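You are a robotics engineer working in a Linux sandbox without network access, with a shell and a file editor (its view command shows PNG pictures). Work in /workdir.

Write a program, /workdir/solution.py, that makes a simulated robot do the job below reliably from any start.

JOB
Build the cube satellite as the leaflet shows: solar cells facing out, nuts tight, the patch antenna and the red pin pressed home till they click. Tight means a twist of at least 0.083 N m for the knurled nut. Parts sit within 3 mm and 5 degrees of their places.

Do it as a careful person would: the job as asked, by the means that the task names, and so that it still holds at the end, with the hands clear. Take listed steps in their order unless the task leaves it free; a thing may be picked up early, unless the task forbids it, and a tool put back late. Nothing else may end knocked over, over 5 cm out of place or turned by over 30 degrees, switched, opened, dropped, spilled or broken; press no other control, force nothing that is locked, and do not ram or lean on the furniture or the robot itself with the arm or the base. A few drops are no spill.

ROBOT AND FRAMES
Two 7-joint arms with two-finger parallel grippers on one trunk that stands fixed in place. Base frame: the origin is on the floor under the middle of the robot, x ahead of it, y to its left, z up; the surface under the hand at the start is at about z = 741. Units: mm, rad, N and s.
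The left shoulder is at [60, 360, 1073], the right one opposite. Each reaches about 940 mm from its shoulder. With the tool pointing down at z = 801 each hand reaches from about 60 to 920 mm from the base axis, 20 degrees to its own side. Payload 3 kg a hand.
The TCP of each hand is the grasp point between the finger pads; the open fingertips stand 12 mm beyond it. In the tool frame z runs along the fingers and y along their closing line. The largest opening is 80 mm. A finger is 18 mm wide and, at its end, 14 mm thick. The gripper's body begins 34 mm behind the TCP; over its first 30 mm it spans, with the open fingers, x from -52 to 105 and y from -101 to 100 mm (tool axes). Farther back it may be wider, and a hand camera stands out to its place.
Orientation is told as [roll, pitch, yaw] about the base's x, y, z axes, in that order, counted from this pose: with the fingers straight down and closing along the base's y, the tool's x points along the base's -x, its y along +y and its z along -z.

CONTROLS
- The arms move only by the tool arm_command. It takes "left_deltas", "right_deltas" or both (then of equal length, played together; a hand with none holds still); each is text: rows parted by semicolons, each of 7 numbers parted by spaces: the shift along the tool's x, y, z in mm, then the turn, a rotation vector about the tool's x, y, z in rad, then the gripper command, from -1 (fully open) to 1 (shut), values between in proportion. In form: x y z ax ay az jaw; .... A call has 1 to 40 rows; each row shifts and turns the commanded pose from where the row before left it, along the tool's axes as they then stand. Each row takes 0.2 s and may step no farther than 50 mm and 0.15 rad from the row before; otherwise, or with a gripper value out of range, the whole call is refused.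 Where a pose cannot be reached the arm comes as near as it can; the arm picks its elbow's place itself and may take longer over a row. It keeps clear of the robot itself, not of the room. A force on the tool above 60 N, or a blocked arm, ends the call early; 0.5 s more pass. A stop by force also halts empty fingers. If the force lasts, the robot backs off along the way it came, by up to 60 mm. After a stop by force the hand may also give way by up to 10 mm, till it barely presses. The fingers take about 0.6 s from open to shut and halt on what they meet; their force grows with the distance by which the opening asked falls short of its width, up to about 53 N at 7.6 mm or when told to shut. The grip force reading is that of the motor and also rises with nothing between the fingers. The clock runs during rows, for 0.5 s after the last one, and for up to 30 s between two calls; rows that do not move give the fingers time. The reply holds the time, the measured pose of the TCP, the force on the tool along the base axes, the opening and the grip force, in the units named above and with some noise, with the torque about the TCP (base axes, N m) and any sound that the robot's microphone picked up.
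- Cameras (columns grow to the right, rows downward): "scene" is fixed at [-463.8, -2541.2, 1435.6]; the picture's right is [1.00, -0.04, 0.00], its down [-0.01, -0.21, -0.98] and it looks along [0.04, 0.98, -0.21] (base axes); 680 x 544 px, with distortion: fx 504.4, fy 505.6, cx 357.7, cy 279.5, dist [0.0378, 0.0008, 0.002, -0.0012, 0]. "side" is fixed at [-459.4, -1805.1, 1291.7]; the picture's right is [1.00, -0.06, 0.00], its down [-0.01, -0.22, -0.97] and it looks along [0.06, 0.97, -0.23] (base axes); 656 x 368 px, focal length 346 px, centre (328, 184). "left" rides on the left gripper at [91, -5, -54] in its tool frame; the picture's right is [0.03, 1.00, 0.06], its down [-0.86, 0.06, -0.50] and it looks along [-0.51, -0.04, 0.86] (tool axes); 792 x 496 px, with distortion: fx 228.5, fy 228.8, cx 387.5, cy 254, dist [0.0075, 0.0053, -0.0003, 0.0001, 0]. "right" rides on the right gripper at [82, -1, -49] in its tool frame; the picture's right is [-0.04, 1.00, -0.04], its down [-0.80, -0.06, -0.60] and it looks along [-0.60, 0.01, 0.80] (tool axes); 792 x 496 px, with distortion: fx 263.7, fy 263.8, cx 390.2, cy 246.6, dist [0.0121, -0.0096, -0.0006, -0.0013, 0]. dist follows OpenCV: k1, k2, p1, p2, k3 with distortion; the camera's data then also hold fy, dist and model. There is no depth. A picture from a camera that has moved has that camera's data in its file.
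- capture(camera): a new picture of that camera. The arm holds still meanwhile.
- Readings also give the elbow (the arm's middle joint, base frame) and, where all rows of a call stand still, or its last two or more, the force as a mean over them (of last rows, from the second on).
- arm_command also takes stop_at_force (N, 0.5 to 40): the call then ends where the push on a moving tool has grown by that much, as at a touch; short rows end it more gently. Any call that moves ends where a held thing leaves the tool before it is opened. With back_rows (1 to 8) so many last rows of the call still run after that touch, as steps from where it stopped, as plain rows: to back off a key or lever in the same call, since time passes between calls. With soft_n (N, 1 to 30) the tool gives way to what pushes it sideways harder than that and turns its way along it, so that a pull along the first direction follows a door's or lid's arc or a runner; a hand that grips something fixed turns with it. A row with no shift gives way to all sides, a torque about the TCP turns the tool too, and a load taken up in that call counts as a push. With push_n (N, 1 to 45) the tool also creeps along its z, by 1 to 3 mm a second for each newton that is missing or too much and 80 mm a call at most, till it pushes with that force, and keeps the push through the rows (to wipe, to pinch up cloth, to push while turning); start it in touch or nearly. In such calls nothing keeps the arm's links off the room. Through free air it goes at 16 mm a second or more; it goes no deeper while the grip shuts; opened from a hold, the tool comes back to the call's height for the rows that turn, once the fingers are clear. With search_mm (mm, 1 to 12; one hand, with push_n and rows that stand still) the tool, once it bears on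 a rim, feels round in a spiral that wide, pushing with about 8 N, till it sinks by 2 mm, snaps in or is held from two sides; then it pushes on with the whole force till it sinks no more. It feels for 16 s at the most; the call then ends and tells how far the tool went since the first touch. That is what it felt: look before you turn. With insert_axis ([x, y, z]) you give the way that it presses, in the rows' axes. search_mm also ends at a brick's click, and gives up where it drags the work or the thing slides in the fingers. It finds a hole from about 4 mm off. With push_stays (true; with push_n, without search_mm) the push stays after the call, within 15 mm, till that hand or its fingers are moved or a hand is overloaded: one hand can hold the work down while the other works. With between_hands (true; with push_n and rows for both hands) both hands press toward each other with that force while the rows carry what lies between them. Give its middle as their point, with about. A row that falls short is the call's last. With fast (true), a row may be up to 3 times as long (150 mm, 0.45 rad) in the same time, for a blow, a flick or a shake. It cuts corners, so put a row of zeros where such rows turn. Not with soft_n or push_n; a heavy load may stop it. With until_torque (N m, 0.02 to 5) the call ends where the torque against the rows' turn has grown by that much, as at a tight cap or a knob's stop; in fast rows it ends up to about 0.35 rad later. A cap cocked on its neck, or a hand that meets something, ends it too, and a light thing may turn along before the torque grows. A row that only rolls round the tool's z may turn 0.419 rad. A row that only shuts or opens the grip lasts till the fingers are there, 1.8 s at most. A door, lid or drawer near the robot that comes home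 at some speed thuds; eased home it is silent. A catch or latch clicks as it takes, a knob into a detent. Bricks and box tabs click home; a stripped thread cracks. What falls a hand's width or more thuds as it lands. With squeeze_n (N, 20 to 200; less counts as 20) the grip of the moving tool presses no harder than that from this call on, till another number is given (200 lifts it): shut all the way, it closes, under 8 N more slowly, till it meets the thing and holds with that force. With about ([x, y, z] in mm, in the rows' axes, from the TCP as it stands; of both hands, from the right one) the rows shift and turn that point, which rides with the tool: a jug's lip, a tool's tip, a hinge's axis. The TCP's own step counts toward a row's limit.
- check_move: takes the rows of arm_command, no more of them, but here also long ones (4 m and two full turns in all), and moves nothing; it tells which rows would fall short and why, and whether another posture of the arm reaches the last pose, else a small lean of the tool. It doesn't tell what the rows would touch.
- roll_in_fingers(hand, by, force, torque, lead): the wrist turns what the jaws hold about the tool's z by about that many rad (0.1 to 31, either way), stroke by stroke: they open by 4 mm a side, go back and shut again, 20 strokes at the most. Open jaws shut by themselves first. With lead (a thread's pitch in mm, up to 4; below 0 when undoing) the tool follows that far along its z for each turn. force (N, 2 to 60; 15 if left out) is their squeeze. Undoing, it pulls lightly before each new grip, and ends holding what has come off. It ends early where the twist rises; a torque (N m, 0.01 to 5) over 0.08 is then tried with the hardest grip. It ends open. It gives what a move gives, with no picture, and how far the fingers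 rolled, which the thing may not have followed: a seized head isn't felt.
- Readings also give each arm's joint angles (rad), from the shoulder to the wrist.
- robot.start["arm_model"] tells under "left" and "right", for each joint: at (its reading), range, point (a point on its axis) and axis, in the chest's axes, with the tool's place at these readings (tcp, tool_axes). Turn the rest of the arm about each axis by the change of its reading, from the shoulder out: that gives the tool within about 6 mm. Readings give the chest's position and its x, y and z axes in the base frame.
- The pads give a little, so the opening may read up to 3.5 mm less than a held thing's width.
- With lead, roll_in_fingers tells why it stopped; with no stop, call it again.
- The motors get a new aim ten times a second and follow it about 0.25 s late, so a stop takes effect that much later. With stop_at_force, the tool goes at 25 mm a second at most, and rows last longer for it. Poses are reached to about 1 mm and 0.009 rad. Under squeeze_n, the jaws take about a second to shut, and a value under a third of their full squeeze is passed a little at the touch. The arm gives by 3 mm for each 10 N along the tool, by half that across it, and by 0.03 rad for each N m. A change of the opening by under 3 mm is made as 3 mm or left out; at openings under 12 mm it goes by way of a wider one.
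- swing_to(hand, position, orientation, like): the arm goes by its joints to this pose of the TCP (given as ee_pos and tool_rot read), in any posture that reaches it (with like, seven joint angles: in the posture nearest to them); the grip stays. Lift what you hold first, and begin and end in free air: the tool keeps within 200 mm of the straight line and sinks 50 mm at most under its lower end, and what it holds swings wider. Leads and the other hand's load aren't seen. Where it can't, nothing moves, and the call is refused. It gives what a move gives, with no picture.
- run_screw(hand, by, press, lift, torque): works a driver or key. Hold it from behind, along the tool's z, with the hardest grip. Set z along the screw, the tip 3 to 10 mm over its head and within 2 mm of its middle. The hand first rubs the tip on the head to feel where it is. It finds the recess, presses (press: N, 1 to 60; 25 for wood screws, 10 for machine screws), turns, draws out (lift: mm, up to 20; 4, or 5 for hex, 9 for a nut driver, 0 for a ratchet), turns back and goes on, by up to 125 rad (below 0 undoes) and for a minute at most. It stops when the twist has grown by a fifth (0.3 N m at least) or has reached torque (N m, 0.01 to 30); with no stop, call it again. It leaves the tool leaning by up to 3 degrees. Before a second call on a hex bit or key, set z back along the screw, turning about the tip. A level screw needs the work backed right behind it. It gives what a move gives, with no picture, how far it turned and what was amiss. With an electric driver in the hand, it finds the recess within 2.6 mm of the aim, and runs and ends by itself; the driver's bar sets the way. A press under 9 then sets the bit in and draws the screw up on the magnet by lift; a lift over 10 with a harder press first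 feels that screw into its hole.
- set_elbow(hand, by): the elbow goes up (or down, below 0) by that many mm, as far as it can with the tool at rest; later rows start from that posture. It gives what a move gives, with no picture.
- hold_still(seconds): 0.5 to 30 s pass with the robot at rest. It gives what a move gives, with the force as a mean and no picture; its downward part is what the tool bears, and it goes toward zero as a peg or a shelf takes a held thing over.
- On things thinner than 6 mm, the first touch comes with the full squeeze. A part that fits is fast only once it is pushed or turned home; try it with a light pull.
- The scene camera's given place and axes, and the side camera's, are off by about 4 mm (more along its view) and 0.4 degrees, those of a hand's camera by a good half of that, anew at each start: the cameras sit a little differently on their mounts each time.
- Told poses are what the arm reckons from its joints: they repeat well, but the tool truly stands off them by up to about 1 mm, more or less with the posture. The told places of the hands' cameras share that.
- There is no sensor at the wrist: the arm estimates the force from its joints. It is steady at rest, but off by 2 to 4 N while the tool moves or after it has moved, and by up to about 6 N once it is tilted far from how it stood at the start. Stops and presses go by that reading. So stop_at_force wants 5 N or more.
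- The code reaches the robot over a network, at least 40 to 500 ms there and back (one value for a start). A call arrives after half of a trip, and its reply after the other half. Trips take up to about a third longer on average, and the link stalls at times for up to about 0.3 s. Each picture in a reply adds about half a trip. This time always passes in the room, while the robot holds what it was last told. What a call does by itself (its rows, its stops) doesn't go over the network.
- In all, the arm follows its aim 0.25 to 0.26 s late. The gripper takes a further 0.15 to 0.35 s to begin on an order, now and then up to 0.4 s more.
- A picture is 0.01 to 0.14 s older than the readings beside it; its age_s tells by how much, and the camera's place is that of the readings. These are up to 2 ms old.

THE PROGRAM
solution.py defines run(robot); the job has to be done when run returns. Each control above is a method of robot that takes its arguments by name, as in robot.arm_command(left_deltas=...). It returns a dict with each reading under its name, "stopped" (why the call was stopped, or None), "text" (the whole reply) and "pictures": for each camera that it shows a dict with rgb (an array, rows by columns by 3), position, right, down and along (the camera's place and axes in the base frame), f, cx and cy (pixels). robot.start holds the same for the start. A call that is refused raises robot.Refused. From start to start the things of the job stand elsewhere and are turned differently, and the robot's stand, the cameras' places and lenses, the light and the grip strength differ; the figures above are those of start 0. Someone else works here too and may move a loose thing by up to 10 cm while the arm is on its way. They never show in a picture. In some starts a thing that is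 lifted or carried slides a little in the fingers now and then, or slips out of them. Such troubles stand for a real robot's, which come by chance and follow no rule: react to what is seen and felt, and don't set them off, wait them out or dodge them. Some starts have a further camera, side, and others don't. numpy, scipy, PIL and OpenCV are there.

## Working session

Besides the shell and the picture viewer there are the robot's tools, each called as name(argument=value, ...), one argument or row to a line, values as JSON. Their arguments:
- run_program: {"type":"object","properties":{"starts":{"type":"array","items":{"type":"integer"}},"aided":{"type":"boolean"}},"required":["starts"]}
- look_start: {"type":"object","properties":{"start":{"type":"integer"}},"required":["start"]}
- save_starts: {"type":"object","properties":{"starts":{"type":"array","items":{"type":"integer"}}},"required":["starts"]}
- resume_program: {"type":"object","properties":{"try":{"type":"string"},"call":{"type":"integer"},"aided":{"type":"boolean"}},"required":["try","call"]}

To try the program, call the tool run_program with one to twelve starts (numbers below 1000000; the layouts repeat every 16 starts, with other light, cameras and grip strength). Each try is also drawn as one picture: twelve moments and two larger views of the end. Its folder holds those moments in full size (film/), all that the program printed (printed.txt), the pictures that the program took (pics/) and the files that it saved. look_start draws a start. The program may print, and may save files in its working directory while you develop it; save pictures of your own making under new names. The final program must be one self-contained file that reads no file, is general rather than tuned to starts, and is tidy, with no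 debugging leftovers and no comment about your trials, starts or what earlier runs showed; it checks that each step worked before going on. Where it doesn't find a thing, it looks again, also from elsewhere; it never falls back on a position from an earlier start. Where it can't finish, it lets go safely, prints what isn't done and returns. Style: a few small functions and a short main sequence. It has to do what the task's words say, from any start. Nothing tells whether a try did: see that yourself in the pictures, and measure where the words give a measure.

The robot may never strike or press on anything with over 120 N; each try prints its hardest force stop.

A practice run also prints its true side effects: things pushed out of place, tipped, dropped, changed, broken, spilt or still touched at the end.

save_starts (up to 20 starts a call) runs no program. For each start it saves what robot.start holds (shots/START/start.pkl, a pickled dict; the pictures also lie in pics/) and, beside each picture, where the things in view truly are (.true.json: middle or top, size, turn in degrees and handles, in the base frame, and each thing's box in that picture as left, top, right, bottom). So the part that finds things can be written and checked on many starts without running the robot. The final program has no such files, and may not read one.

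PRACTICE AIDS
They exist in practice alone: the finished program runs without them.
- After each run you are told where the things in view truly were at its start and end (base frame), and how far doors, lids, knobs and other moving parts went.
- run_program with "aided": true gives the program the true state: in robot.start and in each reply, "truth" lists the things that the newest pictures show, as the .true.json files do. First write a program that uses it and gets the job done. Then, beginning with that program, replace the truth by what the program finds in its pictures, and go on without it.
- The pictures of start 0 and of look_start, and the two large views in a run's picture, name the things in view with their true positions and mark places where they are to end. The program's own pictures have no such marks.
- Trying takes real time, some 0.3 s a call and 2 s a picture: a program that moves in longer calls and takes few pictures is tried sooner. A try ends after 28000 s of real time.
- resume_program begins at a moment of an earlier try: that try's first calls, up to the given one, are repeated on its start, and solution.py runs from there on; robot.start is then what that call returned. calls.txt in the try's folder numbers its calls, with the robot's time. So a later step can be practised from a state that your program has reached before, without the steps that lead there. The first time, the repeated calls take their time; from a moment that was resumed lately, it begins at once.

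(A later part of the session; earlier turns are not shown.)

```bash
cd /workdir && cat src/a_geom.py src/e_arm.py src/c_view.py
```

```text
"""Builds the cube satellite with two arms, guided by the hand cameras."""
import re
from contextlib import contextmanager, suppress
from copy import copy
from dataclasses import dataclass, field, replace
from functools import cached_property, lru_cache
from itertools import product

import cv2
import numpy as np
from scipy import ndimage
from scipy.spatial.transform import Rotation

X, Y, Z = np.eye(3)


class Trouble(Exception):
    """A step that did not work out, but may be tried again."""


class Failure(Exception):
    """The job cannot go on."""


# ---------------------------------------------------------------- poses (4 x 4, mm)

def pose(position=(0, 0, 0), turn=(0, 0, 0)):
    T = np.eye(4)
    T[:3, :3], T[:3, 3] = cv2.Rodrigues(np.array(turn, float))[0], position
    return T


def shift(x=0.0, y=0.0, z=0.0):
    return pose((x, y, z))


def spin(angle, axis=Z):
    return pose(turn=angle * np.asarray(axis, float))


def inv(T):
    return np.linalg.inv(T)


def apply(T, points):
    return np.asarray(points, float) @ T[:3, :3].T + T[:3, 3]


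def turn_of(T):
    return Rotation.from_matrix(T[:3, :3]).as_rotvec()


def yaw_of(T):
    return np.arctan2(T[1, 0], T[0, 0])


def norm(v):
    return np.linalg.norm(v, axis=-1)


def unit(v):
    return v / np.maximum(norm(v), 1e-9)[..., None]


def wrap(angle, period=2 * np.pi):
    return (angle + period / 2) % period - period / 2


def between(start, goal, number):
    way, turn = (goal - start)[:3, 3], turn_of(goal @ inv(start))
    return np.array([pose(start[:3, 3] + t * way, t * turn) @ shift(*-start[:3, 3]) @ start
                     for t in np.linspace(0, 1, number)])


DOWN = spin(np.pi, Y)


# ---------------------------------------------------------------- the arms

REST = np.eye(4)
FOREARM = np.array([(x, y, -66 + 0.4 * max(y - 100, -x - 10, 0)) for x in range(-70, 200, 10) for y in range(-70, 151, 10)
                    if y < 180 - 0.5 * x])
SCATTER = np.diag(np.repeat([0.33, 0.003], 3) ** 2)


class Arm:
    """One arm. T is the measured pose of its tool, aim the commanded one; load is what it holds, in the tool's axes."""

    def __init__(self, robot, side):
        self.robot, self.side = robot, side
        self.sign = 1 if side == "left" else -1
        self.shoulder = np.array(robot.start["chest position"]) + [60, 360 * self.sign, 0]
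        self.lens, self.opening, self.load, self.clicked = np.eye(4), 80.0, None, False
        self.read(robot.start)
        self.aim, self.doubt, self.posture = self.T, SCATTER, self.joints
        self.mount = inv(self.T) @ View(robot.start["pictures"][side], self.lens).told

    def read(self, reply):
        rotation = Rotation.from_euler("xyz", reply[f"{self.side}_tool_rot"]).as_rotvec()
        self.T = pose(reply[f"{self.side}_ee_pos"], rotation) @ DOWN
        self.width, self.joints = reply[f"{self.side}_gripper_width"], reply[f"{self.side}_joint angles"]
        self.clicked |= bool(re.search("heard:.*(snap|click)", reply["text"]))
        self.reply = reply

    @property
    def twisted(self):
        return abs(self.joints[2]) > 0.8

    def wrist(self, T):
        """For poses of the tool: the wrist's distance from the shoulder, its roll from the middle and its bend."""
        x, y, z = np.moveaxis(inv(T)[..., :3, :] @ [*self.shoulder, 1] + 207 * Z, -1, 0)
        stretch = np.hypot(np.hypot(x, y) - 88, z)
        bend = np.arctan2(z, np.hypot(x, y) - 88) + np.arcsin(np.minimum(stretch / 720, 1))
        return stretch, wrap(-np.arctan2(y, x) - 0.785 * self.sign), bend

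    def strain(self, T, slack=0.0):
        """Grows towards the limits of the arm's reach, and is infinite beyond them."""
        stretch, roll, _ = self.wrist(T)
        strain = np.maximum(stretch - 680, 0) / 30 + np.maximum(abs(roll) - 2.3, 0) / 0.4
        return np.where((stretch > 712 - slack) | (abs(roll) > 2.74 - slack / 70), np.inf, strain)

    def skin(self, T, opening):
        """For a pose of the tool: points on the hand, and under the forearm, which bulges inwards at the wrist."""
        elbow = self.shoulder
        for _ in range(3):
            back = unit(apply(inv(T), elbow) * [1, 1, 0])
            wrist = apply(T, 88 * back - 207 * Z)
            half = (wrist - self.shoulder) / 2
            elbow = self.shoulder + half + max(360 ** 2 - half @ half, 40 ** 2) ** 0.5 * Z
        along, inward = unit(elbow - wrist), self.sign * T[:3, :3] @ np.cross(back, Z)
        forearm = wrist + FOREARM @ [along, inward, self.sign * np.cross(along, inward)]
        return np.vstack([apply(T, hand_skin(opening)), forearm])

    def within_reach(self, T):
        """The pose, drawn towards the shoulder as far as need be."""
        while self.wrist(T)[0] > 710:
            T = shift(*5 * unit(self.shoulder - T[:3, 3])[:2]) @ T
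        return T

    def steps(self, start, goal, stride):
        """Rows for a straight way, on which the last joint does not pass its stop."""
        across = np.cross(start[:3, 2], goal[:3, 2])
        swing = unit(across) * np.arctan2(norm(across), start[:3, 2] @ goal[:3, 2])
        roll = yaw_of(inv(pose(turn=swing) @ start) @ goal)
        expected = self.wrist(goal)[1] - self.wrist(start)[1]
        roll = expected + wrap(roll - expected)
        way = goal[:3, 3] - start[:3, 3]
        n = int(max(norm(way) / stride, np.hypot(norm(swing), roll) / 0.145)) + 1
        poses = [pose(start[:3, 3] + t * way, t * swing) @ shift(*-start[:3, 3]) @ start @ spin(t * roll)
                 for t in np.linspace(0, 1, n + 1)]
        return [inv(a) @ b for a, b in zip(poses, poses[1:])]

    def row(self, step):
        """A step is a change of the pose, or a new opening of the fingers."""
        if np.isscalar(step):
            self.opening, step = min(step, 80), REST
        return " ".join(f"{value:.6f}" for value in (*step[:3, 3], *turn_of(step), 1 - self.opening / 40))

    def send(self, steps, **options):
        """Plays the steps; tells whether they ran to their end without the touch that the options ask for."""
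        for first in range(0, len(steps), 40):
            rows = "; ".join(map(self.row, steps[first:first + 40]))
            self.read(self.robot.arm_command(**{f"{self.side}_deltas": rows}, **options))
            stopped = self.reply["stopped"] or ""
            lost = self.load and (self.width < 0.2 or "left the tool" in stopped)
            if lost or (stopped and "stop_at_force" not in options):
                self.aim, self.load = self.T, None if lost else self.load
                raise Trouble("a thing slipped from the fingers" if lost else "the arm met something")
            if stopped:
                return False
        return True

    def track(self, goal):
        """Rows add up on a pose that is not told: a Kalman filter finds it in the readings, which scatter about it."""
        back = inv(goal) @ self.aim
        A = np.kron(np.eye(2), back[:3, :3])
        A[:3, 3:] = np.cross(back[:3, 3], back[:3, :3].T).T
        miss = inv(goal) @ self.T
        miss = np.r_[miss[:3, 3], turn_of(miss)]
        doubt = A @ self.doubt @ A.T + SCATTER * (1e4 if (miss ** 2 > 9 * SCATTER.diagonal()).any() else 0.01)
        gain = doubt @ inv(doubt + SCATTER)
        self.aim, self.doubt = goal @ pose(*np.split(gain @ miss, 2)), doubt - gain @ doubt

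    def move(self, *goals, stride=45):
        """Goes through the poses, with a rest at each; tells whether it got there."""
        steps = []
        for start, goal in zip((self.aim, *goals), goals):
            steps += self.steps(start, goal, stride) + [REST]
        self.send(steps)
        self.track(goals[-1])
        return norm((self.aim - goals[-1])[:3, 3]) < 0.5

    def settle(self, goal):
        if not any(self.move(goal) for _ in range(4)):
            raise Trouble("the arm did not get to its goal")

    def swing(self, goal):
        """Goes to the pose by the joints, back to a posture like the first one."""
        angles = Rotation.from_matrix((goal @ DOWN)[:3, :3]).as_euler("xyz")
        self.read(self.robot.swing_to(hand=self.side, position=goal[:3, 3].tolist(), orientation=angles.tolist(),
                                      like=list(self.posture)))
        self.aim, self.doubt = self.T, SCATTER

    def touch(self, way, force, stride=45):
        """Goes straight on till it meets something with that force; returns how much of the way is left."""
        start, self.aim = self.aim, shift(*way) @ self.aim
        if self.send(self.steps(start, self.aim, stride) + [REST], stop_at_force=force):
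            return 0.0
        gone = unit(way) @ (self.T - start)[:3, 3]
        self.aim = shift(*gone * unit(way)) @ start
        return norm(way) - gone

    def grip(self, opening, **options):
        self.send([opening, REST], **options)
        return self.width

    def feels_tight(self, start, squeeze):
        """Gives the nut between the fingers one stroke, and goes back; tells whether the twist rose on the way."""
        self.read(self.robot.roll_in_fingers(hand=self.side, by=1.15, force=squeeze, torque=0.13, lead=0.75))
        self.aim, self.doubt, tight = self.T, SCATTER, "torque asked" in self.reply["text"]
        self.opening = 21
        self.move(start)
        return tight

    def look(self):
        return self.view_of(self.robot.capture(camera=self.side))

    def view_of(self, reply):
        view = View(reply["pictures"][self.side], self.lens)
        view.tool = view.told @ inv(self.mount)
        view.others.append(Thing(hand_shape(self.width), view.tool))
        return view

    def facing(self, point, distance, yaw=0.0, lean=0.0):
        """The pose in which the camera looks straight at the point, the fingers leaning back by lean."""
        T = spin(yaw) @ spin(lean, Y) @ DOWN
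        return shift(*(point - apply(T @ self.mount, distance * Z))) @ T


# ---------------------------------------------------------------- pictures and edge fitting

@dataclass(eq=False)
class Thing:
    shape: Shape
    T: np.ndarray
    scale: float = 1.0
    kind: object = None
    support: float = 0.0

    def at(self, points):
        return apply(self.T, self.scale * np.asarray(points, float))

    def local(self, points):
        return apply(inv(self.T), points) / self.scale


def grain_of(image):
    """Edge strength (up to 1) times the cosine and sine of twice the direction across the edge."""
    gx, gy = (cv2.Sobel(image, -1, *d) / 8 / (0.5 + image.mean(2, keepdims=True) / 200) for d in ((1, 0), (0, 1)))
    grain = np.dstack([(gx * gx - gy * gy).sum(2), 2 * (gx * gy).sum(2)])
    size = np.maximum(norm(grain), 1e-6)[..., None]
    return cv2.GaussianBlur(grain / size * size ** 0.5 / (size ** 0.5 + 12), (0, 0), 0.7)


class View:
    """One picture of a hand camera. `lens` holds the correction of the camera's told place."""

    def __init__(self, picture, lens, others=()):
        self.rgb, self.lens, self.others = picture["rgb"], lens, list(others)
        self.image = cv2.GaussianBlur(self.rgb.astype(np.float32), (0, 0), 0.7)
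        self.told = shift(*picture["position"])
        axes = np.array([picture["right"], picture["down"], picture["along"]]).T
        self.told[:3, :3] = Rotation.from_matrix(axes).as_matrix()
        self.focal = np.array([picture["f"], picture.get("fy", picture["f"])])
        self.centre = np.array([picture["cx"], picture["cy"]])
        self.dist = np.array(picture.get("dist", np.zeros(5)), float)

    @property
    def T(self):
        return self.told @ self.lens

    def pixels(self, points, T=None):
        c = apply(inv(self.T if T is None else T), points)
        x, y = (np.clip(c[..., i] / np.maximum(c[..., 2], 1e-3), -2.6, 2.6) for i in (0, 1))
        k1, k2, p1, p2, k3 = self.dist
        r2 = x * x + y * y
        gain = 1 + r2 * (k1 + r2 * (k2 + r2 * k3))
        uv = np.stack([x * gain + 2 * p1 * x * y + p2 * (r2 + 2 * x * x),
                       y * gain + p1 * (r2 + 2 * y * y) + 2 * p2 * x * y], -1) * self.focal + self.centre
        folded = (1 + r2 * (3 * k1 + r2 * (5 * k2 + 7 * r2 * k3)) < 0.3) | (r2 > 6.7)
        return np.where(folded[..., None], -1e3, uv)

    def rays(self, uv):
        flat = cv2.undistortPoints(np.reshape((uv - self.centre) / self.focal, (-1, 1, 2)), np.eye(3), self.dist)
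        return unit(np.c_[flat[:, 0], np.ones(len(flat))] @ self.T[:3, :3].T)

    def sees(self, points, others=()):
        uv = self.pixels(points)
        seen = ((uv > 4) & (uv < np.array(self.rgb.shape[1::-1]) - 5)).all(-1)
        for thing in [*self.others, *others]:
            seen[seen] = ~thing.shape.hides(thing.local(points[seen]), thing.local(self.T[:3, 3]))
        return seen

    def sample(self, uv, image=None):
        uv = uv.astype(np.float32)
        return cv2.remap(self.image if image is None else image, uv[..., 0], uv[..., 1], cv2.INTER_LINEAR,
                         borderMode=cv2.BORDER_REPLICATE)

    def outline(self, thing, others=()):
        """The thing's visible edge points (own axes), with their pixels and normals in the picture."""
        e = thing.shape.edges
        sight = thing.local(self.T[:3, 3]) - e[:, :3]
        points = e[:, :3] + e[:, 9:] * unit(np.cross(e[:, 3:6], sight))
        keep = (e[:, 6:9] * sight).sum(1) >= 0
        keep[keep] = self.sees(thing.at(points[keep]), [thing, *others])
        points = points[keep]
        uv = self.pixels(thing.at(points))
        along = self.pixels(thing.at(points + e[keep, 3:6])) - uv
        keep = norm(along) > 0.15
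        return points[keep], uv[keep], unit(along[keep])[:, ::-1] * [1, -1]

    def unshaded(self):
        """The same view with only the hues of the picture."""
        view = copy(self)
        view.image = 600 * self.image / (self.image.sum(2, keepdims=True) + 30)
        view.grain = grain_of(view.image)
        return view

    @cached_property
    def grain(self):
        return grain_of(self.image)

    @cached_property
    def clear(self):
        """1 where the hand and its load are not in the way."""
        uv = np.dstack(np.meshgrid(*(np.arange(1.5, size, 4) for size in self.rgb.shape[1::-1])))
        seen = self.sees(self.T[:3, 3] + 300 * self.rays(uv)).reshape(uv.shape[:2])
        return cv2.resize(ndimage.binary_erosion(seen).astype(np.float32), self.rgb.shape[1::-1])

    def match(self, uv, normal):
        """How well edges with these normals lie at these pixels: a mean over the last axis but one."""
        twice = np.stack([normal[..., 0] ** 2 - normal[..., 1] ** 2, 2 * normal[..., 0] * normal[..., 1]], -1)
        return (self.sample(uv, self.grain) * twice).sum(-1).mean(-1)

    def edges_moved(self, uv, normal, reach):
        """Offset (px) and weight along each normal, for the best shift of the whole outline."""
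        moves = np.mgrid[-reach:reach + 1, -reach:reach + 1].reshape(2, -1).T
        some = slice(None, None, 1 + len(uv) // 300)
        score = self.match(uv[some] + moves[:, None], normal[some]) / (1 + (norm(moves) / reach / 3) ** 2)
        return normal @ moves[score.argmax()], np.full(len(uv), 4 * max(score.max(), 0) ** 2)

    def edges_near(self, uv, normal, reach):
        """Offset (px) and weight of the clearest colour step along each normal."""
        steps = np.arange(-reach - 1.0, reach + 1.01, 0.5)
        line = uv[:, None] + steps[:, None] * normal[:, None]
        aside = normal[:, None, ::-1] * [1, -1]
        colour = sum(self.sample(line + k * aside) for k in (-1, 0, 1)) / 3
        slope = norm(colour[:, 2:] - colour[:, :-2]) / (0.5 + colour.mean((1, 2))[:, None] / 200)
        before, here, after = slope[:, :-2], slope[:, 1:-1], slope[:, 2:]
        peak = (here >= before) & (here > after)
        offset = steps[2:-2] + 0.25 * (after - before) / np.maximum(2 * here - before - after, 1e-6)
        worth = peak * here ** 2 / (here ** 2 + 10 ** 2)
        best = np.arange(len(uv)), (worth * np.sqrt(here) / (1 + (1.5 * offset / reach) ** 2)).argmax(1)
        return np.where(peak[best], offset[best], 0), worth[best]


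FLAT, STANDING = (5, 5, 0.3, 1e-4, 1e-4, 0.3, 1e-5), (3, 3, 0.5, 1e-4, 1e-4, 0.05, 1e-5)
NEAR = (3, 3, 2, 2, 1.5, 1.5)
FAR, WIDE = (12, 5, *NEAR), (24, 8, 4, *NEAR)
SEEN, GLIMPSED = 0.4, 0.3


def fit(thing, views, spread=FLAT, reaches=FAR, others=(), axes=np.eye(3), lens_spread=(1e-6, 1e-6)):
    """A copy of the thing, moved till its edges lie on those in the pictures, with the share that does as support.

    spread: how far it may stray from its given pose (shift and turn in these axes, scale).
    reaches: how far edges are looked for in each round (px). lens_spread: the same as spread, for the camera's place.
    """
    lens = views[0].lens
    given, given_lens = thing, lens.copy()
    sigma = np.r_[spread, np.repeat(lens_spread, 3)]
    state = np.zeros(13)
    for reach in reaches:
        H, g, agree = np.diag(sigma ** -2.0), -state / sigma ** 2, [np.zeros(5)]
        for view in views:
            points, uv, normal = view.outline(thing, others)
            if len(points) < 3:
                continue
            offset, worth = (view.edges_moved if reach > 4 else view.edges_near)(uv, normal, reach)
            J = edge_jacobian(view, thing, thing.at(points), normal)
            J[:, :6] = J[:, :6] @ np.kron(np.eye(2), axes)
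            weight = worth / (1 + (reach <= 4) * (offset / (0.3 * reach)) ** 2) ** 2 / (0.4 + len(points) / 100)
            H += J.T @ (J * weight[:, None])
            g += J.T @ (weight * offset)
            agree.append(worth * (abs(offset) < 0.8))
        state += np.linalg.solve(H, g)
        T = pose(given.T[:3, 3] + axes @ state[:3], axes @ state[3:6]) @ shift(*-given.T[:3, 3]) @ given.T
        thing = replace(given, T=T, scale=given.scale * (1 + state[6]), support=np.concatenate(agree).mean())
        lens[:] = given_lens @ pose(state[7:10], state[10:])
    return thing


def best_of(things):
    return max(things, key=lambda thing: thing.support)


def edge_jacobian(view, thing, points, normal):
    """How far edge points move along their normals per change of the thing's pose and scale, and of the lens."""
    uv = view.pixels(points)
    grad = np.stack([((view.pixels(points + 0.05 * axis) - uv) * normal).sum(1) / 0.05 for axis in (X, Y, Z)], 1)
    arm, R = points - thing.T[:3, 3], view.T[:3, :3]
    return np.c_[grad, np.cross(arm, grad), (arm * grad).sum(1),
                 -grad @ R, -np.cross(points - view.T[:3, 3], grad) @ R]
```

```bash
cd /workdir && cat src/g_bench.py src/h_plan.py
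```

```text
# ---------------------------------------------------------------- what is known of the table and the things on it

SLACK = 4.0
LOOSE_KINDS = (RACK, DECK, RADIO, BATTERY, COMPUTER, PATCH, NUT, SPACER, PIN)


@dataclass
class Bench:
    """used: the parts that are built in, in the frame's nominal axes. missed: the tool's poses in grips that failed.

    bare, mat, ground: maps on the grid.
    """
    table: float = 755.0
    frame: Thing = None
    loose: list = field(default_factory=list)
    used: list = field(default_factory=list)
    missed: list = field(default_factory=list)
    bare: np.ndarray = None
    mat: np.ndarray = None
    ground: np.ndarray = 0.0
    rack_home: np.ndarray = None
    slack: float = 0.0

    @property
    def scale(self):
        return self.frame.scale

    @property
    def rack(self):
        if not self.all_of(RACK):
            raise Trouble("the rack is not to be seen")
        return self.all_of(RACK)[0]

    def draft(self):
        """A copy to plan with, which allows for the frame and the rack ending a little off their planned places."""
        return replace(self, frame=replace(self.frame), loose=[*map(replace, self.loose)], used=[*self.used], slack=SLACK)

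    def things(self, *without):
        return [thing for thing in (self.frame, *self.loose) if thing not in without]

    def all_of(self, kind):
        return [thing for thing in self.loose if thing.kind.name == kind.name]

    def built_in(self, kind):
        return sum(part.kind.name == kind.name for part in self.used)

    def missing(self, kind):
        return kind.count - len(self.all_of(kind)) - self.built_in(kind)

    def distrust(self, tools):
        """The cost of gripping again where that has failed: small after once, infinite after twice."""
        times = sum((norm((tools - T)[:, :3, 3]) < 8) & (abs(tools - T)[:, :3, :3].max((1, 2)) < 0.35) for T in self.missed)
        return np.where(times < 2, 4 * times, np.inf)

    def single_out_panel(self):
        """Makes the foremost panel in the rack a thing of its own."""
        slot, self.rack.shape = SLOTS[self.built_in(PANEL)], rack_shape(self.built_in(PANEL) + 1)
        self.loose.append(Thing(PANEL.shape, self.rack.T @ shift(*self.scale * slot[:3, 3]), self.scale, PANEL))

    def build_in(self, part, seat):
        self.loose.remove(part)
        self.used.append(replace(part, T=seat))
        self.frame.shape = Shape().join(self.frame.shape).join(part.shape, seat, edges=part.kind not in (PANEL, NUT, PIN))

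    def find_frame(self, views):
        """Finds the empty frame, whose size and foot give the kit's scale and the table's height."""
        poses = [found for z in range(729, 754, 6) for found in likely_poses(FRAME, views, z, 0.96, 2)]
        tries = []
        for _, T in sorted(poses, key=lambda one: -one[0])[:4]:
            near = best_views(views, T[:3, 3])
            for scale in (0.92, 0.96, 1.0):
                tries.append(fit(Thing(frame_shape(), T, scale, FRAME), near, (5, 5, 5, 1e-4, 1e-4, 0.1, 0.02)))
        best = best_of(tries)
        near = best_views(views, best.T[:3, 3])
        tries = [fit(replace(best, T=best.T @ turn), near, (5, 5, 5, 1e-4, 1e-4, 0.1, 0.02)) for turn in QUARTERS]
        self.frame = best_of(tries)
        self.table = self.frame.T[2, 3]
        return self.frame.support > SEEN

    def find_frame_again(self, views):
        """Finds the frame by its foot or, once that is on, by the deck."""
        mark = next((part for part in self.used if part.kind is DECK), Thing(None, np.eye(4), kind=FRAME))
        height, frame = self.scale * mark.T[2, 3], self.frame
        poses = likely_poses(mark.kind, views, self.table + height, self.scale, 3, self.mat)
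        tries = [fit(replace(frame, T=T), best_views(views, T[:3, 3]))
                 for T in [frame.T, *(shift(z=-height) @ T @ turn for _, T in poses for turn in QUARTERS)]]
        best = max(tries, key=lambda one: one.support - 0.02 * abs(yaw_of(inv(frame.T) @ one.T)))
        if is_seen(best, views):
            frame.T = best.T

    def find_loose(self, views, kept=()):
        former, self.loose = self.loose, [*kept]
        self.bare, self.mat = bare_mat(views, self.table)
        for kind in LOOSE_KINDS:
            self.find(kind, views, former)

    def map_trays(self):
        """Wide things that hide the mat are trays with a floor and a rim if parts lie on them, else rise like the leaflet."""
        standing = footprint([thing for thing in self.things() if thing.T[2, 3] < self.table + 2], 4)
        inside = distance_to(self.bare | standing | ~self.mat)
        wide, _ = ndimage.label((distance_to(inside > 68) < 100) & (inside > 0))
        trays = np.isin(wide, [wide[cells(thing.T[:3, 3])] for thing in self.loose])
        self.ground = (wide > 0) * np.where(trays, np.where(inside < 9, 11, 4), 5 + 1.5 * inside)

    def place_of(self, seat):
        """A pose that is given in the frame's nominal axes, in the base's."""
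        return self.frame.T @ pose(self.scale * seat[:3, 3], turn_of(seat))

    def seat_at(self, place):
        seat = inv(self.frame.T) @ place
        return pose(seat[:3, 3] / self.scale, turn_of(seat))

    def room_under(self, points, things, aimed_at=None):
        """By how much the points could sink before one of them touches something."""
        room = (points[:, 2] - self.table - self.ground[cells(points)]).min()
        for thing in things:
            low, high = thing.shape.boxes.transpose(1, 2, 0)
            near = points[points[:, 2] < thing.T[2, 3] + high[2].max() + room]
            margin = 1.5 + self.slack * (thing.kind in (FRAME, RACK) and thing is not aimed_at)
            near = near[np.hypot(*(near[:, :2] - thing.T[:2, 3]).T) < thing.shape.radius + 2 * margin]
            if len(near):
                x, y, z = thing.local(near).T[..., None]
                over = (x > low[0] - margin) & (x < high[0] + margin) & (y > low[1] - margin) & (y < high[1] + margin)
                room = np.min(thing.scale * (z - high[2])[over], initial=room)
        return room

    def floor_under(self, thing):
        around = footprint([thing], 10) & ~footprint([thing], 3)
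        return self.table + 4 * (self.bare[around].mean() < 0.3)

    def sightings(self, kind, views, former):
        """Things of the kind, each with its merit, where the views suggest one or one lay before."""
        near_mat = distance_to(self.mat) <= 60 * (kind.name in (NUT.name, PIN.name))
        allowed = near_mat & (GRID[..., 0] < 1000) & (self.ground < 12) & ~footprint(self.things(), 2)
        poses = likely_poses(kind, views, self.table + 2, self.scale, 2 * self.missing(kind) + 2, allowed)
        poses += [(1.25 * best, thing.T) for best, _ in poses[:1] for thing in former if thing.kind is kind and thing.support]
        shape = rack_shape(self.built_in(PANEL)) if kind is RACK else kind.shape
        for score, T in poses:
            T = shift(z=self.floor_under(Thing(shape, T, self.scale)) - T[2, 3]) @ T
            for k in range(kind.turns[0] // kind.turns[1]):
                thing = Thing(shape, T @ spin(2 * np.pi * k / kind.turns[0]), self.scale, kind)
                thing = fit(thing, best_views(views, T[:3, 3]), reaches=FAR[1:], others=self.things())
                yield score * thing.support, thing

    def find(self, kind, views, former):
        """Adds the things of the kind, standing or fallen, that the views show and that are not known yet."""
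        kinds = [one for one in (kind, *FALLEN) if one.name == kind.name and self.missing(kind)]
        seen = sorted((seen for one in kinds for seen in self.sightings(one, views, former)), key=lambda seen: -seen[0])
        for _, first in seen:
            rivals = [thing for _, thing in seen if thing.kind is not first.kind and norm((thing.T - first.T)[:2, 3]) < 8]
            thing = best_of([first, *rivals])
            known = self.things()
            if (self.missing(kind) and not footprint(known, 2)[cells(thing.T[:3, 3])]
                    and colour_share(thing, views, known) > 0.4 and is_seen(thing, views, known)):
                self.loose.append(thing)


# ---------------------------------------------------------------- the leaflet's steps, and how to take the parts

@dataclass(eq=False)
class Step:
    """seats: equally good end poses in the frame's axes. entry: how far above them the part first meets its guide.

    bite: how far it has to be led on from there before it may be let go. widest: wider grips hold the part askew.
    """
    kind: Kind
    seats: list
    entry: float
    bite: float = 11.0
    widest: float = np.inf


def threaded(kind, z, x=0.0, y=0.0, bite=11.0):
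    turns = min(kind.turns[1], 12)
    return Step(kind, [shift(x, y, z) @ spin(2 * np.pi * k / turns) for k in range(turns)], ROD_TIP - z, bite)


def storey(board, z):
    return [threaded(board, z), threaded(SPACER, z + 1.6, -33, 0), threaded(SPACER, z + 1.6, 33, 4)]


STACK = [*storey(BATTERY, 22), *storey(COMPUTER, 51.6), threaded(RADIO, 81.2)]
WALLS = 4 * [Step(PANEL, [turn @ shift(0, -47.1, 16.1) for turn in QUARTERS], RAIL_TOP - 16.1)]
TOP = [threaded(DECK, 83.6), *(threaded(NUT, 114, x, y, 4) for x, y in RODS),
       Step(PIN, [shift(0, -36, 124.5) @ spin(2 * yaw) @ spin(np.pi / 2, Y) @ shift(z=-7) for yaw in ROUND], 17, 8.5),
       Step(PATCH, [shift(z=126.3) @ turn for turn in QUARTERS], 5.4, 3, 27)]
STEPS = STACK + WALLS + TOP
GAP = 4.0


@dataclass
class Grip:
    """tool: the tool's pose in the part's axes. goal: the part's pose at the end."""
    arm: Arm
    part: Thing
    tool: np.ndarray
    width: float
    goal: np.ndarray
    cost: float

    @property
    def opening(self):
        return min(max(self.width + 2 * GAP, 12.5), 80)

    def skin(self, T):
        return self.arm.skin(T @ self.tool, self.opening)


@lru_cache
def holds(kind, scale):
    """The tool's poses in the axes of such a part, with the widths there and how awkward they are."""
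    found = []
    for (x, y, tips, yaw, width), half, lean in product(kind.grips, (0, np.pi), np.radians(range(-45, 46, 9))):
        place = scale * np.array([x, y, tips]) + (12 * np.cos(lean) + 9 * abs(np.sin(lean))) * Z
        found.append((shift(*place) @ spin(yaw + half) @ spin(lean, Y) @ DOWN, scale * width,
                      10 * abs(lean) + np.hypot(x, y) / 10 + (tips - kind.grips[0][2]) / 4 + abs(width - kind.grips[0][4]) / 20))
    return [np.array(column) for column in zip(*found)]


def grips(bench, arms, part, goals):
    """The ways within reach to take the part and bring it to one of the goals, the easiest first."""
    tools, widths, awkward = holds(SATELLITE if part.kind is FRAME and bench.built_in(NUT) else part.kind, part.scale)
    found = []
    for arm, goal in product(arms, goals):
        starts, ends = part.T @ tools, goal @ tools
        cost = (awkward + arm.strain(starts, bench.slack) + arm.strain(ends, bench.slack) + 10 * (1 + ends[:, 2, 2])
                + arm.wrist(starts)[0] / 1000 + bench.distrust(starts))
        bendable = np.minimum(arm.wrist(starts)[2], arm.wrist(ends)[2]) > bench.slack / 100 - 0.4
        found += [Grip(arm, part, tools[i], widths[i], goal, cost[i])
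                  for i in np.flatnonzero(np.isfinite(cost) & bendable & (ends[:, 2, 2] < -0.69))]
    return sorted(found, key=lambda grip: grip.cost)


def roomy_grips(bench, arms, part, goals, lift=0.0, widest=np.inf):
    """The grips with no rim between the fingers, and with room for the hand at the part and that far above the goal."""
    others = bench.things(part)
    for grip in grips(bench, arms, part, goals):
        if (grip.width < part.scale * widest
                and bench.room_under(apply(part.T @ grip.tool, hand_skin(grip.width - 10)), []) > 0.5
                and bench.room_under(grip.skin(part.T), [part, *others], part) > 0.5
                and bench.room_under(grip.skin(grip.goal), others, bench.frame if lift else None) > -lift):
            yield grip


def grip_for(bench, arms, step, parts=None):
    """The easiest grip by which the step can be done, or None."""
    seats = [seat for seat in step.seats if all(norm((seat - part.T)[:3, 3]) > 1 for part in bench.used)]
    lift = bench.scale * step.entry - step.bite - 4
    choices = [next(roomy_grips(bench, arms, part, [bench.place_of(seat @ inv(part.kind.fall)) for seat in seats],
                                lift, step.widest), None) for part in parts or bench.all_of(step.kind)]
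    return min(filter(None, choices), key=lambda grip: grip.cost, default=None)


# ---------------------------------------------------------------- bringing things within reach

@contextmanager
def imagined(thing, T):
    thing.T, real = T, thing.T
    try:
        yield
    finally:
        thing.T = real


def soles(thing, poses):
    """For each of the poses, points that cover the thing's underside."""
    corners = thing.scale * thing.shape.corners
    sole = lattice(*np.linspace(corners.min(0), corners.max(0), 15).T[:2], [0])
    return sole @ poses[:, :3, :3].transpose(0, 2, 1) + poses[:, None, :3, 3]


def effort(thing, poses):
    return norm(soles(thing, poses) - soles(thing, thing.T[None])).mean(1)


def shoulder_distances(arms, poses):
    return np.array([norm(poses[:, :2, 3] - arm.shoulder[:2]) for arm in arms])


def poses_on_mat(bench, thing, turns, pitch):
    """Poses of the thing all over the mat, turned from its own by these angles."""
    places = GRID[::pitch, ::pitch][bench.mat[::pitch, ::pitch]] + bench.table * Z
    poses = np.tile([spin(yaw_of(thing.T) + turn) for turn in np.radians(turns)], (len(places), 1, 1, 1))
    poses[..., :3, 3] = places[:, None]
    return poses.reshape(-1, 4, 4)


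def free_poses(bench, arms, thing, blocked=False):
    """Poses within reach to put the thing down in, the roomy and near ones first."""
    poses = poses_on_mat(bench, thing, (-30, 0, 30) if thing.kind in (FRAME, RACK) else range(-180, 180, 45), 25)
    poses = poses[(shoulder_distances(arms, poses).min(0) < 840) & (abs(poses[:, 1, 3]) < 590)]
    free = distance_to(footprint(bench.things(thing), 0) | (bench.ground > 0) | ~bench.mat | blocked)
    room = free[cells(soles(thing, poses))].min(1)
    cost = effort(thing, poses) + 4 * np.maximum(90 - room, 0) + 3 * np.maximum(shoulder_distances(arms, poses).min(0) - 740, 0)
    return poses[room > 10][cost[room > 10].argsort()][:500]


def clearance(bench, grip):
    """How much room there is under the hand and the part on the level way to the goal."""
    way = between(grip.part.T, grip.goal, 13)
    if not all(np.isfinite(grip.arm.strain(T @ grip.tool)) for T in way):
        return -np.inf
    swept = np.vstack(soles(grip.part, way))
    points = [swept[~footprint([grip.part], 4)[cells(swept)]], *map(grip.skin, way)]
    return bench.room_under(np.vstack(points), bench.things(grip.part))


def can_take(bench, arms, thing):
    return any(roomy_grips(bench, arms, thing, [thing.T]))


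def must_slide(bench, thing):
    """The rack and the half-built frame would tilt in the fingers if they were lifted."""
    return thing.kind is RACK or (thing.kind is FRAME and len(bench.used) > 0 and not bench.built_in(NUT))


def grip_to(bench, arms, thing, goal):
    """The grip by which the thing can be slid or carried to the goal, or None."""
    least = -1 if must_slide(bench, thing) else -np.inf
    return next((grip for grip in roomy_grips(bench, arms, thing, [goal]) if clearance(bench, grip) > least), None)


def carry_to(bench, arms, thing, poses, useful=lambda: True):
    """The grip that brings the thing to the first of the poses in which it is useful."""
    for T in poses if can_take(bench, arms, thing) else []:
        with imagined(thing, T):
            if not useful() or (footprint([thing], 3) & footprint(bench.things(thing), 0)).any():
                continue
        if grip := grip_to(bench, arms, thing, T):
            return grip
    raise Trouble(f"there is no way to bring the {thing.kind.name} to a better place")


def make_room(bench, arms, part, lane):
    """The grip that moves the frame or the rack, whichever keeps the hands from the part."""
    def useful():
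        return can_take(replace(bench, slack=SLACK), arms, part)

    with imagined(bench.frame, np.eye(4)):
        thing, blocked = (bench.frame, lane) if useful() else (bench.rack, False)
    return carry_to(bench, arms, thing, free_poses(bench, arms, thing, blocked), useful)


def readying(bench, arms, step):
    """Yields the grips, if any are needed, that make a part for the step lie so that it can be taken as the step needs."""
    if grip_for(bench, arms, step):
        return
    if step.kind is PANEL or not bench.all_of(step.kind):
        raise Trouble(f"there is no {step.kind.name} to be taken")
    part, lane = bench.all_of(step.kind)[0], lane_to(bench.rack, bench.rack_home)
    if not can_take(bench, arms, part):
        yield make_room(bench, arms, part, lane)
    poses = free_poses(bench, arms, part, lane)
    if part.kind is UPTURNED_NUT:
        yield carry_to(bench, arms, part, [T @ pose(16 * Z, 1.1 * Y) @ turn for T in poses[:150] for turn in QUARTERS])
    elif not grip_for(bench, arms, step):
        yield carry_to(bench, arms, part, poses, lambda: grip_for(bench, arms, step, [part]))


def lane_to(rack, goal):
    return footprint([replace(rack, T=T) for T in between(rack.T, goal, 13)], 0)


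def rack_goals(bench, arms):
    """Poses to which the rack can be slid so that its panels are in reach."""
    rack, goals = bench.rack, []
    free = distance_to((bench.ground > 0) | ~bench.mat) + 10 * footprint([rack], 2)
    poses = np.concatenate([[rack.T], poses_on_mat(bench, rack, range(-72, 73, 12), 7)])
    for slot in SLOTS[bench.built_in(PANEL):]:
        far = shoulder_distances(arms, poses @ shift(*rack.scale * slot[:3, 3])).min(0)
        poses = poses[far < np.where(effort(rack, poses) > 0, 778, 788)]
    for T in poses[effort(rack, poses).argsort()]:
        way = between(rack.T, T, 13)
        if free[cells(soles(rack, way))].min() > 6 and all(effort(replace(rack, T=T), old[None]) > 25 for old in goals):
            goals.append(T)
            if len(goals) == 60:
                break
    return goals


def arrangements(bench, arms):
    """Stands for the frame that both arms reach, each with a goal for the rack; the likely best first."""
    frame, rack = bench.frame, bench.rack
    stands = np.concatenate([[frame.T], poses_on_mat(bench, frame, range(-45, 45, 15), 5)])
    stands = stands[shoulder_distances(arms, stands).max(0) < 780]
    under, moved = cells(soles(frame, stands)), effort(frame, stands)
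    parts = distance_to(footprint(bench.things(frame, rack), 0))
    base = (np.maximum(shoulder_distances(arms, stands).max(0) - 725, 0) ** 2 / 100 + 0.01 * moved + 6 * (moved > 0)
            + 0.05 * np.maximum(90 - parts[under].min(1), 0))
    plans = []
    for T in rack_goals(bench, arms):
        lane = lane_to(rack, T)
        room = distance_to(lane | (bench.ground > 0) | ~bench.mat)[under].min(1)
        cost = base + 150 / (room + 0.1) + 0.03 * effort(rack, T[None]) + 8 * (np.minimum(parts[under].min(1), parts[lane].min()) < 10)
        for _ in range(4):
            stand = stands[cost.argmin()]
            repeats = sum(norm((stand - plan[1])[:3, 3]) < 30 for plan in plans)
            plans.append((cost.min() + repeats, stand, T))
            cost[norm((stands - stand)[:, :3, 3]) < 45] = np.inf
    return sorted(plans, key=lambda plan: plan[0])


def rearranging(bench, arms, stand, goal):
    """Yields the grips, one after the other, that bring the frame to the stand and the rack to its goal."""
    frame, rack, wary = bench.frame, bench.rack, replace(bench, slack=SLACK)
    lane = lane_to(rack, goal)
    needed = lane | footprint([replace(frame, T=stand)], 0)

    def handy(frame_at=stand, rack_at=goal):
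        early = any(step.kind is part.kind for step in STACK)
        with imagined(frame, frame_at), imagined(rack, rack_at if early else rack.T):
            return can_take(wary, arms, part)

    def frame_aside(useful):
        return carry_to(bench, arms, frame, [stand, *free_poses(bench, arms, frame, lane)], useful)

    for part in bench.things(frame, rack):
        if (footprint([part], 10) & needed).any() or (not handy() and handy(np.eye(4), rack.T)):
            if not handy(frame.T, rack.T):
                yield frame_aside(lambda: can_take(wary, arms, part))
            yield carry_to(bench, arms, part, free_poses(bench, arms, part, needed), handy)
    for tolerance in 1, 5, 8:
        if effort(rack, goal[None]) > tolerance:
            if (footprint([frame], 3) & lane).any() or not grip_to(bench, arms, rack, goal):
                yield frame_aside(lambda: grip_to(wary, arms, rack, goal))
            yield grip_to(bench, arms, rack, goal)
    if effort(frame, stand[None]) > 6:
        yield carry_to(bench, arms, frame, [stand])


def rack_is_away(bench):
    return bench.rack_home is not None and all(effort(rack, bench.rack_home[None]) > 15 for rack in bench.all_of(RACK))


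def tidying(bench, arms):
    """Yields the grips that bring the emptied rack back: at once if its way is free, else after the last step."""
    emptied, last = (len(bench.used) == len(steps) for steps in (STACK + WALLS, STEPS))
    if rack_is_away(bench) and (last or (emptied and grip_to(bench, arms, bench.rack, bench.rack_home))):
        yield from rearranging(bench, arms, bench.frame.T, bench.rack_home)


def rehearse(bench, arms, stand, goal):
    """How hard the rest of the job would be with this arrangement."""
    bench, cost = bench.draft(), 0.0
    for nut in bench.all_of(NUT):
        nut.kind = NUT
    try:
        for grip in rearranging(bench, arms, stand, goal):
            far = effort(grip.part, grip.goal[None])[0] / 100 - clearance(bench, grip) / 5
            grip.part.T, cost = grip.goal, cost + 3 + far * (grip.part.kind is FRAME)
        for step in STEPS[len(bench.used):]:
            if step.kind is PANEL:
                bench.single_out_panel()
            for grip in readying(bench, arms, step):
                grip.part.T, cost = grip.goal, cost + 3 + grip.cost
            grip = grip_for(bench, arms, step)
            bench.build_in(grip.part, bench.seat_at(grip.goal))
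            cost += grip.cost
            for grip in tidying(bench, arms):
                grip.part.T, cost = grip.goal, cost + 20 * (grip.part is not bench.rack)
    except Trouble:
        return 1e4 - 100 * len(bench.used)
    return cost


def best_arrangement(bench, arms):
    plans, costs = arrangements(bench, arms)[:30], []
    for cost, *plan in plans:
        if sum(one < 1e3 for one in costs) == 10 or cost + 3 * (len(STEPS) - len(bench.used)) > min(costs, default=np.inf):
            break
        costs.append(cost + rehearse(bench, arms, *plan))
    if not costs:
        raise Trouble("there is no room for the frame and the rack within reach")
    return plans[np.argmin(costs)][1:]
```

```bash
cd /workdir && ls runs | tail -8; d=$(ls -d runs/047*130); ls $d $d/film | head -40; cat $d/printed.txt; cat pv.py; cat x/m19.py; cat mk.py
```

```text
046_start118
046_start119
046_start120
046_start121
047_start130
047_start131
047_start132
047_start133
runs/047_start130:
calls.txt
film
film.png
pics
printed.txt
solution.py

runs/047_start130/film:
00_0s.png
01_30s.png
02_87s.png
03_111s.png
04_151s.png
05_190s.png
06_255s.png
07_325s.png
08_418s.png
09_527s.png
10_735s.png
11_916s.png
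Trouble: a thing slipped from the fingers
Trouble: there is no antenna deck to be taken
Trouble: there is no antenna deck to be taken
Trouble: there is no antenna deck to be taken
Trouble: there is no antenna deck to be taken
Trouble: there is no antenna deck to be taken
Trouble: there is no antenna deck to be taken
Trouble: there is no antenna deck to be taken
Stopped: the troubles do not end
Not done: antenna deck
Not done: knurled nut
Not done: knurled nut
Not done: knurled nut
Not done: knurled nut
Not done: red pin
Not done: patch antenna
import sys,cv2,numpy as np,glob
d=glob.glob(f'/workdir/runs/{sys.argv[1]}*')[0]; cols=int(sys.argv[2]); ims=[]
for a in sys.argv[3:]:
    im=cv2.imread(glob.glob(f'{d}/pics/{int(a):03d}_[lr]*.png')[0])[::-1,::-1].copy(); cv2.putText(im,a,(8,24),0,.8,(0,0,255),2); ims.append(im)
while len(ims)%cols: ims.append(0*ims[0])
cv2.imwrite('/workdir/v/t.png',np.vstack([np.hstack(ims[i:i+cols]) for i in range(0,len(ims),cols)]))
Builder.screw_on=lambda b,*n: None
_print=print
def print(*a): say('PRINT',*a)
def rough(b,k):
    B=b.bench
    for w in (30.6,34.2,35.4)[k%3:][:2]:
        part=B.all_of(PATCH)[0]
        if not grip_for(B,b.arms,TOP[-1]): return
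        g=next((g for g in roomy_grips(B,b.arms,part,[part.T]) if abs(g.width/part.scale-w)<.3 and (norm(g.tool[:2,3])>4)==(k%2==0)),None)
        if not g: continue
        say('ROUGH',w,g.tool[:3,3],g.tool[:3,2]); truth('patch')
        try: b.relocate(g)
        except Trouble as t: say('ROUGH trouble',t); b.look_around(10)
        truth('patch'); say('ROUGH end')
def main(b):
    B=b.bench; cam=b.robot.start['pictures']['left']['position']
    try:
        b.survey(); say('table',B.table,'size',B.scale*130,[a.lens[:3,3] for a in b.arms],[(t.kind.name[:4],int(100*t.support)) for t in B.loose]); keep(b,'survey')
        b.persist(b.arrange); keep(b,'arranged')
        if ROUGH: rough(b,int(cam[0]*10))
        for i,step in enumerate(STEPS):
            b.mount(step); truth(step.kind.name[-3:],'frame'); keep(b,'step%d'%i)
            if i==17 and rack_is_away(B) and not grip_to(B,b.arms,B.rack,B.rack_home): print('rack left'); continue
            with suppress(Failure): b.persist(b.put_rack_back)
        print('done'); _print('done')
    except (Trouble,Failure) as e: print('STOPPED',e); _print('STOPPED',e)
    b.finish()
ROUGH=False
import glob,sys,pickle,base64,zlib
# usage: mk.py [x/main.py [rundir label]...]   (no args: clean final program)
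s=''.join(open(f).read() for f in sorted(glob.glob('/workdir/src/*.py')))
if len(sys.argv)>1:
    st=[]
    for run,label in zip(sys.argv[2::2],sys.argv[3::2]):
        for call,z in pickle.load(open(glob.glob(f'/workdir/runs/{run}*/states.pkl')[0],'rb')).items():
            if pickle.loads(zlib.decompress(z))['label']==label: st.append((call,base64.b64encode(z).decode())); print(run,label,'call',call)
    s+='\n\nSTATE=%r\n'%(st,)+open('/workdir/x/log.py').read()+open(sys.argv[1]).read()
open('/workdir/solution.py','w').write(s)
```

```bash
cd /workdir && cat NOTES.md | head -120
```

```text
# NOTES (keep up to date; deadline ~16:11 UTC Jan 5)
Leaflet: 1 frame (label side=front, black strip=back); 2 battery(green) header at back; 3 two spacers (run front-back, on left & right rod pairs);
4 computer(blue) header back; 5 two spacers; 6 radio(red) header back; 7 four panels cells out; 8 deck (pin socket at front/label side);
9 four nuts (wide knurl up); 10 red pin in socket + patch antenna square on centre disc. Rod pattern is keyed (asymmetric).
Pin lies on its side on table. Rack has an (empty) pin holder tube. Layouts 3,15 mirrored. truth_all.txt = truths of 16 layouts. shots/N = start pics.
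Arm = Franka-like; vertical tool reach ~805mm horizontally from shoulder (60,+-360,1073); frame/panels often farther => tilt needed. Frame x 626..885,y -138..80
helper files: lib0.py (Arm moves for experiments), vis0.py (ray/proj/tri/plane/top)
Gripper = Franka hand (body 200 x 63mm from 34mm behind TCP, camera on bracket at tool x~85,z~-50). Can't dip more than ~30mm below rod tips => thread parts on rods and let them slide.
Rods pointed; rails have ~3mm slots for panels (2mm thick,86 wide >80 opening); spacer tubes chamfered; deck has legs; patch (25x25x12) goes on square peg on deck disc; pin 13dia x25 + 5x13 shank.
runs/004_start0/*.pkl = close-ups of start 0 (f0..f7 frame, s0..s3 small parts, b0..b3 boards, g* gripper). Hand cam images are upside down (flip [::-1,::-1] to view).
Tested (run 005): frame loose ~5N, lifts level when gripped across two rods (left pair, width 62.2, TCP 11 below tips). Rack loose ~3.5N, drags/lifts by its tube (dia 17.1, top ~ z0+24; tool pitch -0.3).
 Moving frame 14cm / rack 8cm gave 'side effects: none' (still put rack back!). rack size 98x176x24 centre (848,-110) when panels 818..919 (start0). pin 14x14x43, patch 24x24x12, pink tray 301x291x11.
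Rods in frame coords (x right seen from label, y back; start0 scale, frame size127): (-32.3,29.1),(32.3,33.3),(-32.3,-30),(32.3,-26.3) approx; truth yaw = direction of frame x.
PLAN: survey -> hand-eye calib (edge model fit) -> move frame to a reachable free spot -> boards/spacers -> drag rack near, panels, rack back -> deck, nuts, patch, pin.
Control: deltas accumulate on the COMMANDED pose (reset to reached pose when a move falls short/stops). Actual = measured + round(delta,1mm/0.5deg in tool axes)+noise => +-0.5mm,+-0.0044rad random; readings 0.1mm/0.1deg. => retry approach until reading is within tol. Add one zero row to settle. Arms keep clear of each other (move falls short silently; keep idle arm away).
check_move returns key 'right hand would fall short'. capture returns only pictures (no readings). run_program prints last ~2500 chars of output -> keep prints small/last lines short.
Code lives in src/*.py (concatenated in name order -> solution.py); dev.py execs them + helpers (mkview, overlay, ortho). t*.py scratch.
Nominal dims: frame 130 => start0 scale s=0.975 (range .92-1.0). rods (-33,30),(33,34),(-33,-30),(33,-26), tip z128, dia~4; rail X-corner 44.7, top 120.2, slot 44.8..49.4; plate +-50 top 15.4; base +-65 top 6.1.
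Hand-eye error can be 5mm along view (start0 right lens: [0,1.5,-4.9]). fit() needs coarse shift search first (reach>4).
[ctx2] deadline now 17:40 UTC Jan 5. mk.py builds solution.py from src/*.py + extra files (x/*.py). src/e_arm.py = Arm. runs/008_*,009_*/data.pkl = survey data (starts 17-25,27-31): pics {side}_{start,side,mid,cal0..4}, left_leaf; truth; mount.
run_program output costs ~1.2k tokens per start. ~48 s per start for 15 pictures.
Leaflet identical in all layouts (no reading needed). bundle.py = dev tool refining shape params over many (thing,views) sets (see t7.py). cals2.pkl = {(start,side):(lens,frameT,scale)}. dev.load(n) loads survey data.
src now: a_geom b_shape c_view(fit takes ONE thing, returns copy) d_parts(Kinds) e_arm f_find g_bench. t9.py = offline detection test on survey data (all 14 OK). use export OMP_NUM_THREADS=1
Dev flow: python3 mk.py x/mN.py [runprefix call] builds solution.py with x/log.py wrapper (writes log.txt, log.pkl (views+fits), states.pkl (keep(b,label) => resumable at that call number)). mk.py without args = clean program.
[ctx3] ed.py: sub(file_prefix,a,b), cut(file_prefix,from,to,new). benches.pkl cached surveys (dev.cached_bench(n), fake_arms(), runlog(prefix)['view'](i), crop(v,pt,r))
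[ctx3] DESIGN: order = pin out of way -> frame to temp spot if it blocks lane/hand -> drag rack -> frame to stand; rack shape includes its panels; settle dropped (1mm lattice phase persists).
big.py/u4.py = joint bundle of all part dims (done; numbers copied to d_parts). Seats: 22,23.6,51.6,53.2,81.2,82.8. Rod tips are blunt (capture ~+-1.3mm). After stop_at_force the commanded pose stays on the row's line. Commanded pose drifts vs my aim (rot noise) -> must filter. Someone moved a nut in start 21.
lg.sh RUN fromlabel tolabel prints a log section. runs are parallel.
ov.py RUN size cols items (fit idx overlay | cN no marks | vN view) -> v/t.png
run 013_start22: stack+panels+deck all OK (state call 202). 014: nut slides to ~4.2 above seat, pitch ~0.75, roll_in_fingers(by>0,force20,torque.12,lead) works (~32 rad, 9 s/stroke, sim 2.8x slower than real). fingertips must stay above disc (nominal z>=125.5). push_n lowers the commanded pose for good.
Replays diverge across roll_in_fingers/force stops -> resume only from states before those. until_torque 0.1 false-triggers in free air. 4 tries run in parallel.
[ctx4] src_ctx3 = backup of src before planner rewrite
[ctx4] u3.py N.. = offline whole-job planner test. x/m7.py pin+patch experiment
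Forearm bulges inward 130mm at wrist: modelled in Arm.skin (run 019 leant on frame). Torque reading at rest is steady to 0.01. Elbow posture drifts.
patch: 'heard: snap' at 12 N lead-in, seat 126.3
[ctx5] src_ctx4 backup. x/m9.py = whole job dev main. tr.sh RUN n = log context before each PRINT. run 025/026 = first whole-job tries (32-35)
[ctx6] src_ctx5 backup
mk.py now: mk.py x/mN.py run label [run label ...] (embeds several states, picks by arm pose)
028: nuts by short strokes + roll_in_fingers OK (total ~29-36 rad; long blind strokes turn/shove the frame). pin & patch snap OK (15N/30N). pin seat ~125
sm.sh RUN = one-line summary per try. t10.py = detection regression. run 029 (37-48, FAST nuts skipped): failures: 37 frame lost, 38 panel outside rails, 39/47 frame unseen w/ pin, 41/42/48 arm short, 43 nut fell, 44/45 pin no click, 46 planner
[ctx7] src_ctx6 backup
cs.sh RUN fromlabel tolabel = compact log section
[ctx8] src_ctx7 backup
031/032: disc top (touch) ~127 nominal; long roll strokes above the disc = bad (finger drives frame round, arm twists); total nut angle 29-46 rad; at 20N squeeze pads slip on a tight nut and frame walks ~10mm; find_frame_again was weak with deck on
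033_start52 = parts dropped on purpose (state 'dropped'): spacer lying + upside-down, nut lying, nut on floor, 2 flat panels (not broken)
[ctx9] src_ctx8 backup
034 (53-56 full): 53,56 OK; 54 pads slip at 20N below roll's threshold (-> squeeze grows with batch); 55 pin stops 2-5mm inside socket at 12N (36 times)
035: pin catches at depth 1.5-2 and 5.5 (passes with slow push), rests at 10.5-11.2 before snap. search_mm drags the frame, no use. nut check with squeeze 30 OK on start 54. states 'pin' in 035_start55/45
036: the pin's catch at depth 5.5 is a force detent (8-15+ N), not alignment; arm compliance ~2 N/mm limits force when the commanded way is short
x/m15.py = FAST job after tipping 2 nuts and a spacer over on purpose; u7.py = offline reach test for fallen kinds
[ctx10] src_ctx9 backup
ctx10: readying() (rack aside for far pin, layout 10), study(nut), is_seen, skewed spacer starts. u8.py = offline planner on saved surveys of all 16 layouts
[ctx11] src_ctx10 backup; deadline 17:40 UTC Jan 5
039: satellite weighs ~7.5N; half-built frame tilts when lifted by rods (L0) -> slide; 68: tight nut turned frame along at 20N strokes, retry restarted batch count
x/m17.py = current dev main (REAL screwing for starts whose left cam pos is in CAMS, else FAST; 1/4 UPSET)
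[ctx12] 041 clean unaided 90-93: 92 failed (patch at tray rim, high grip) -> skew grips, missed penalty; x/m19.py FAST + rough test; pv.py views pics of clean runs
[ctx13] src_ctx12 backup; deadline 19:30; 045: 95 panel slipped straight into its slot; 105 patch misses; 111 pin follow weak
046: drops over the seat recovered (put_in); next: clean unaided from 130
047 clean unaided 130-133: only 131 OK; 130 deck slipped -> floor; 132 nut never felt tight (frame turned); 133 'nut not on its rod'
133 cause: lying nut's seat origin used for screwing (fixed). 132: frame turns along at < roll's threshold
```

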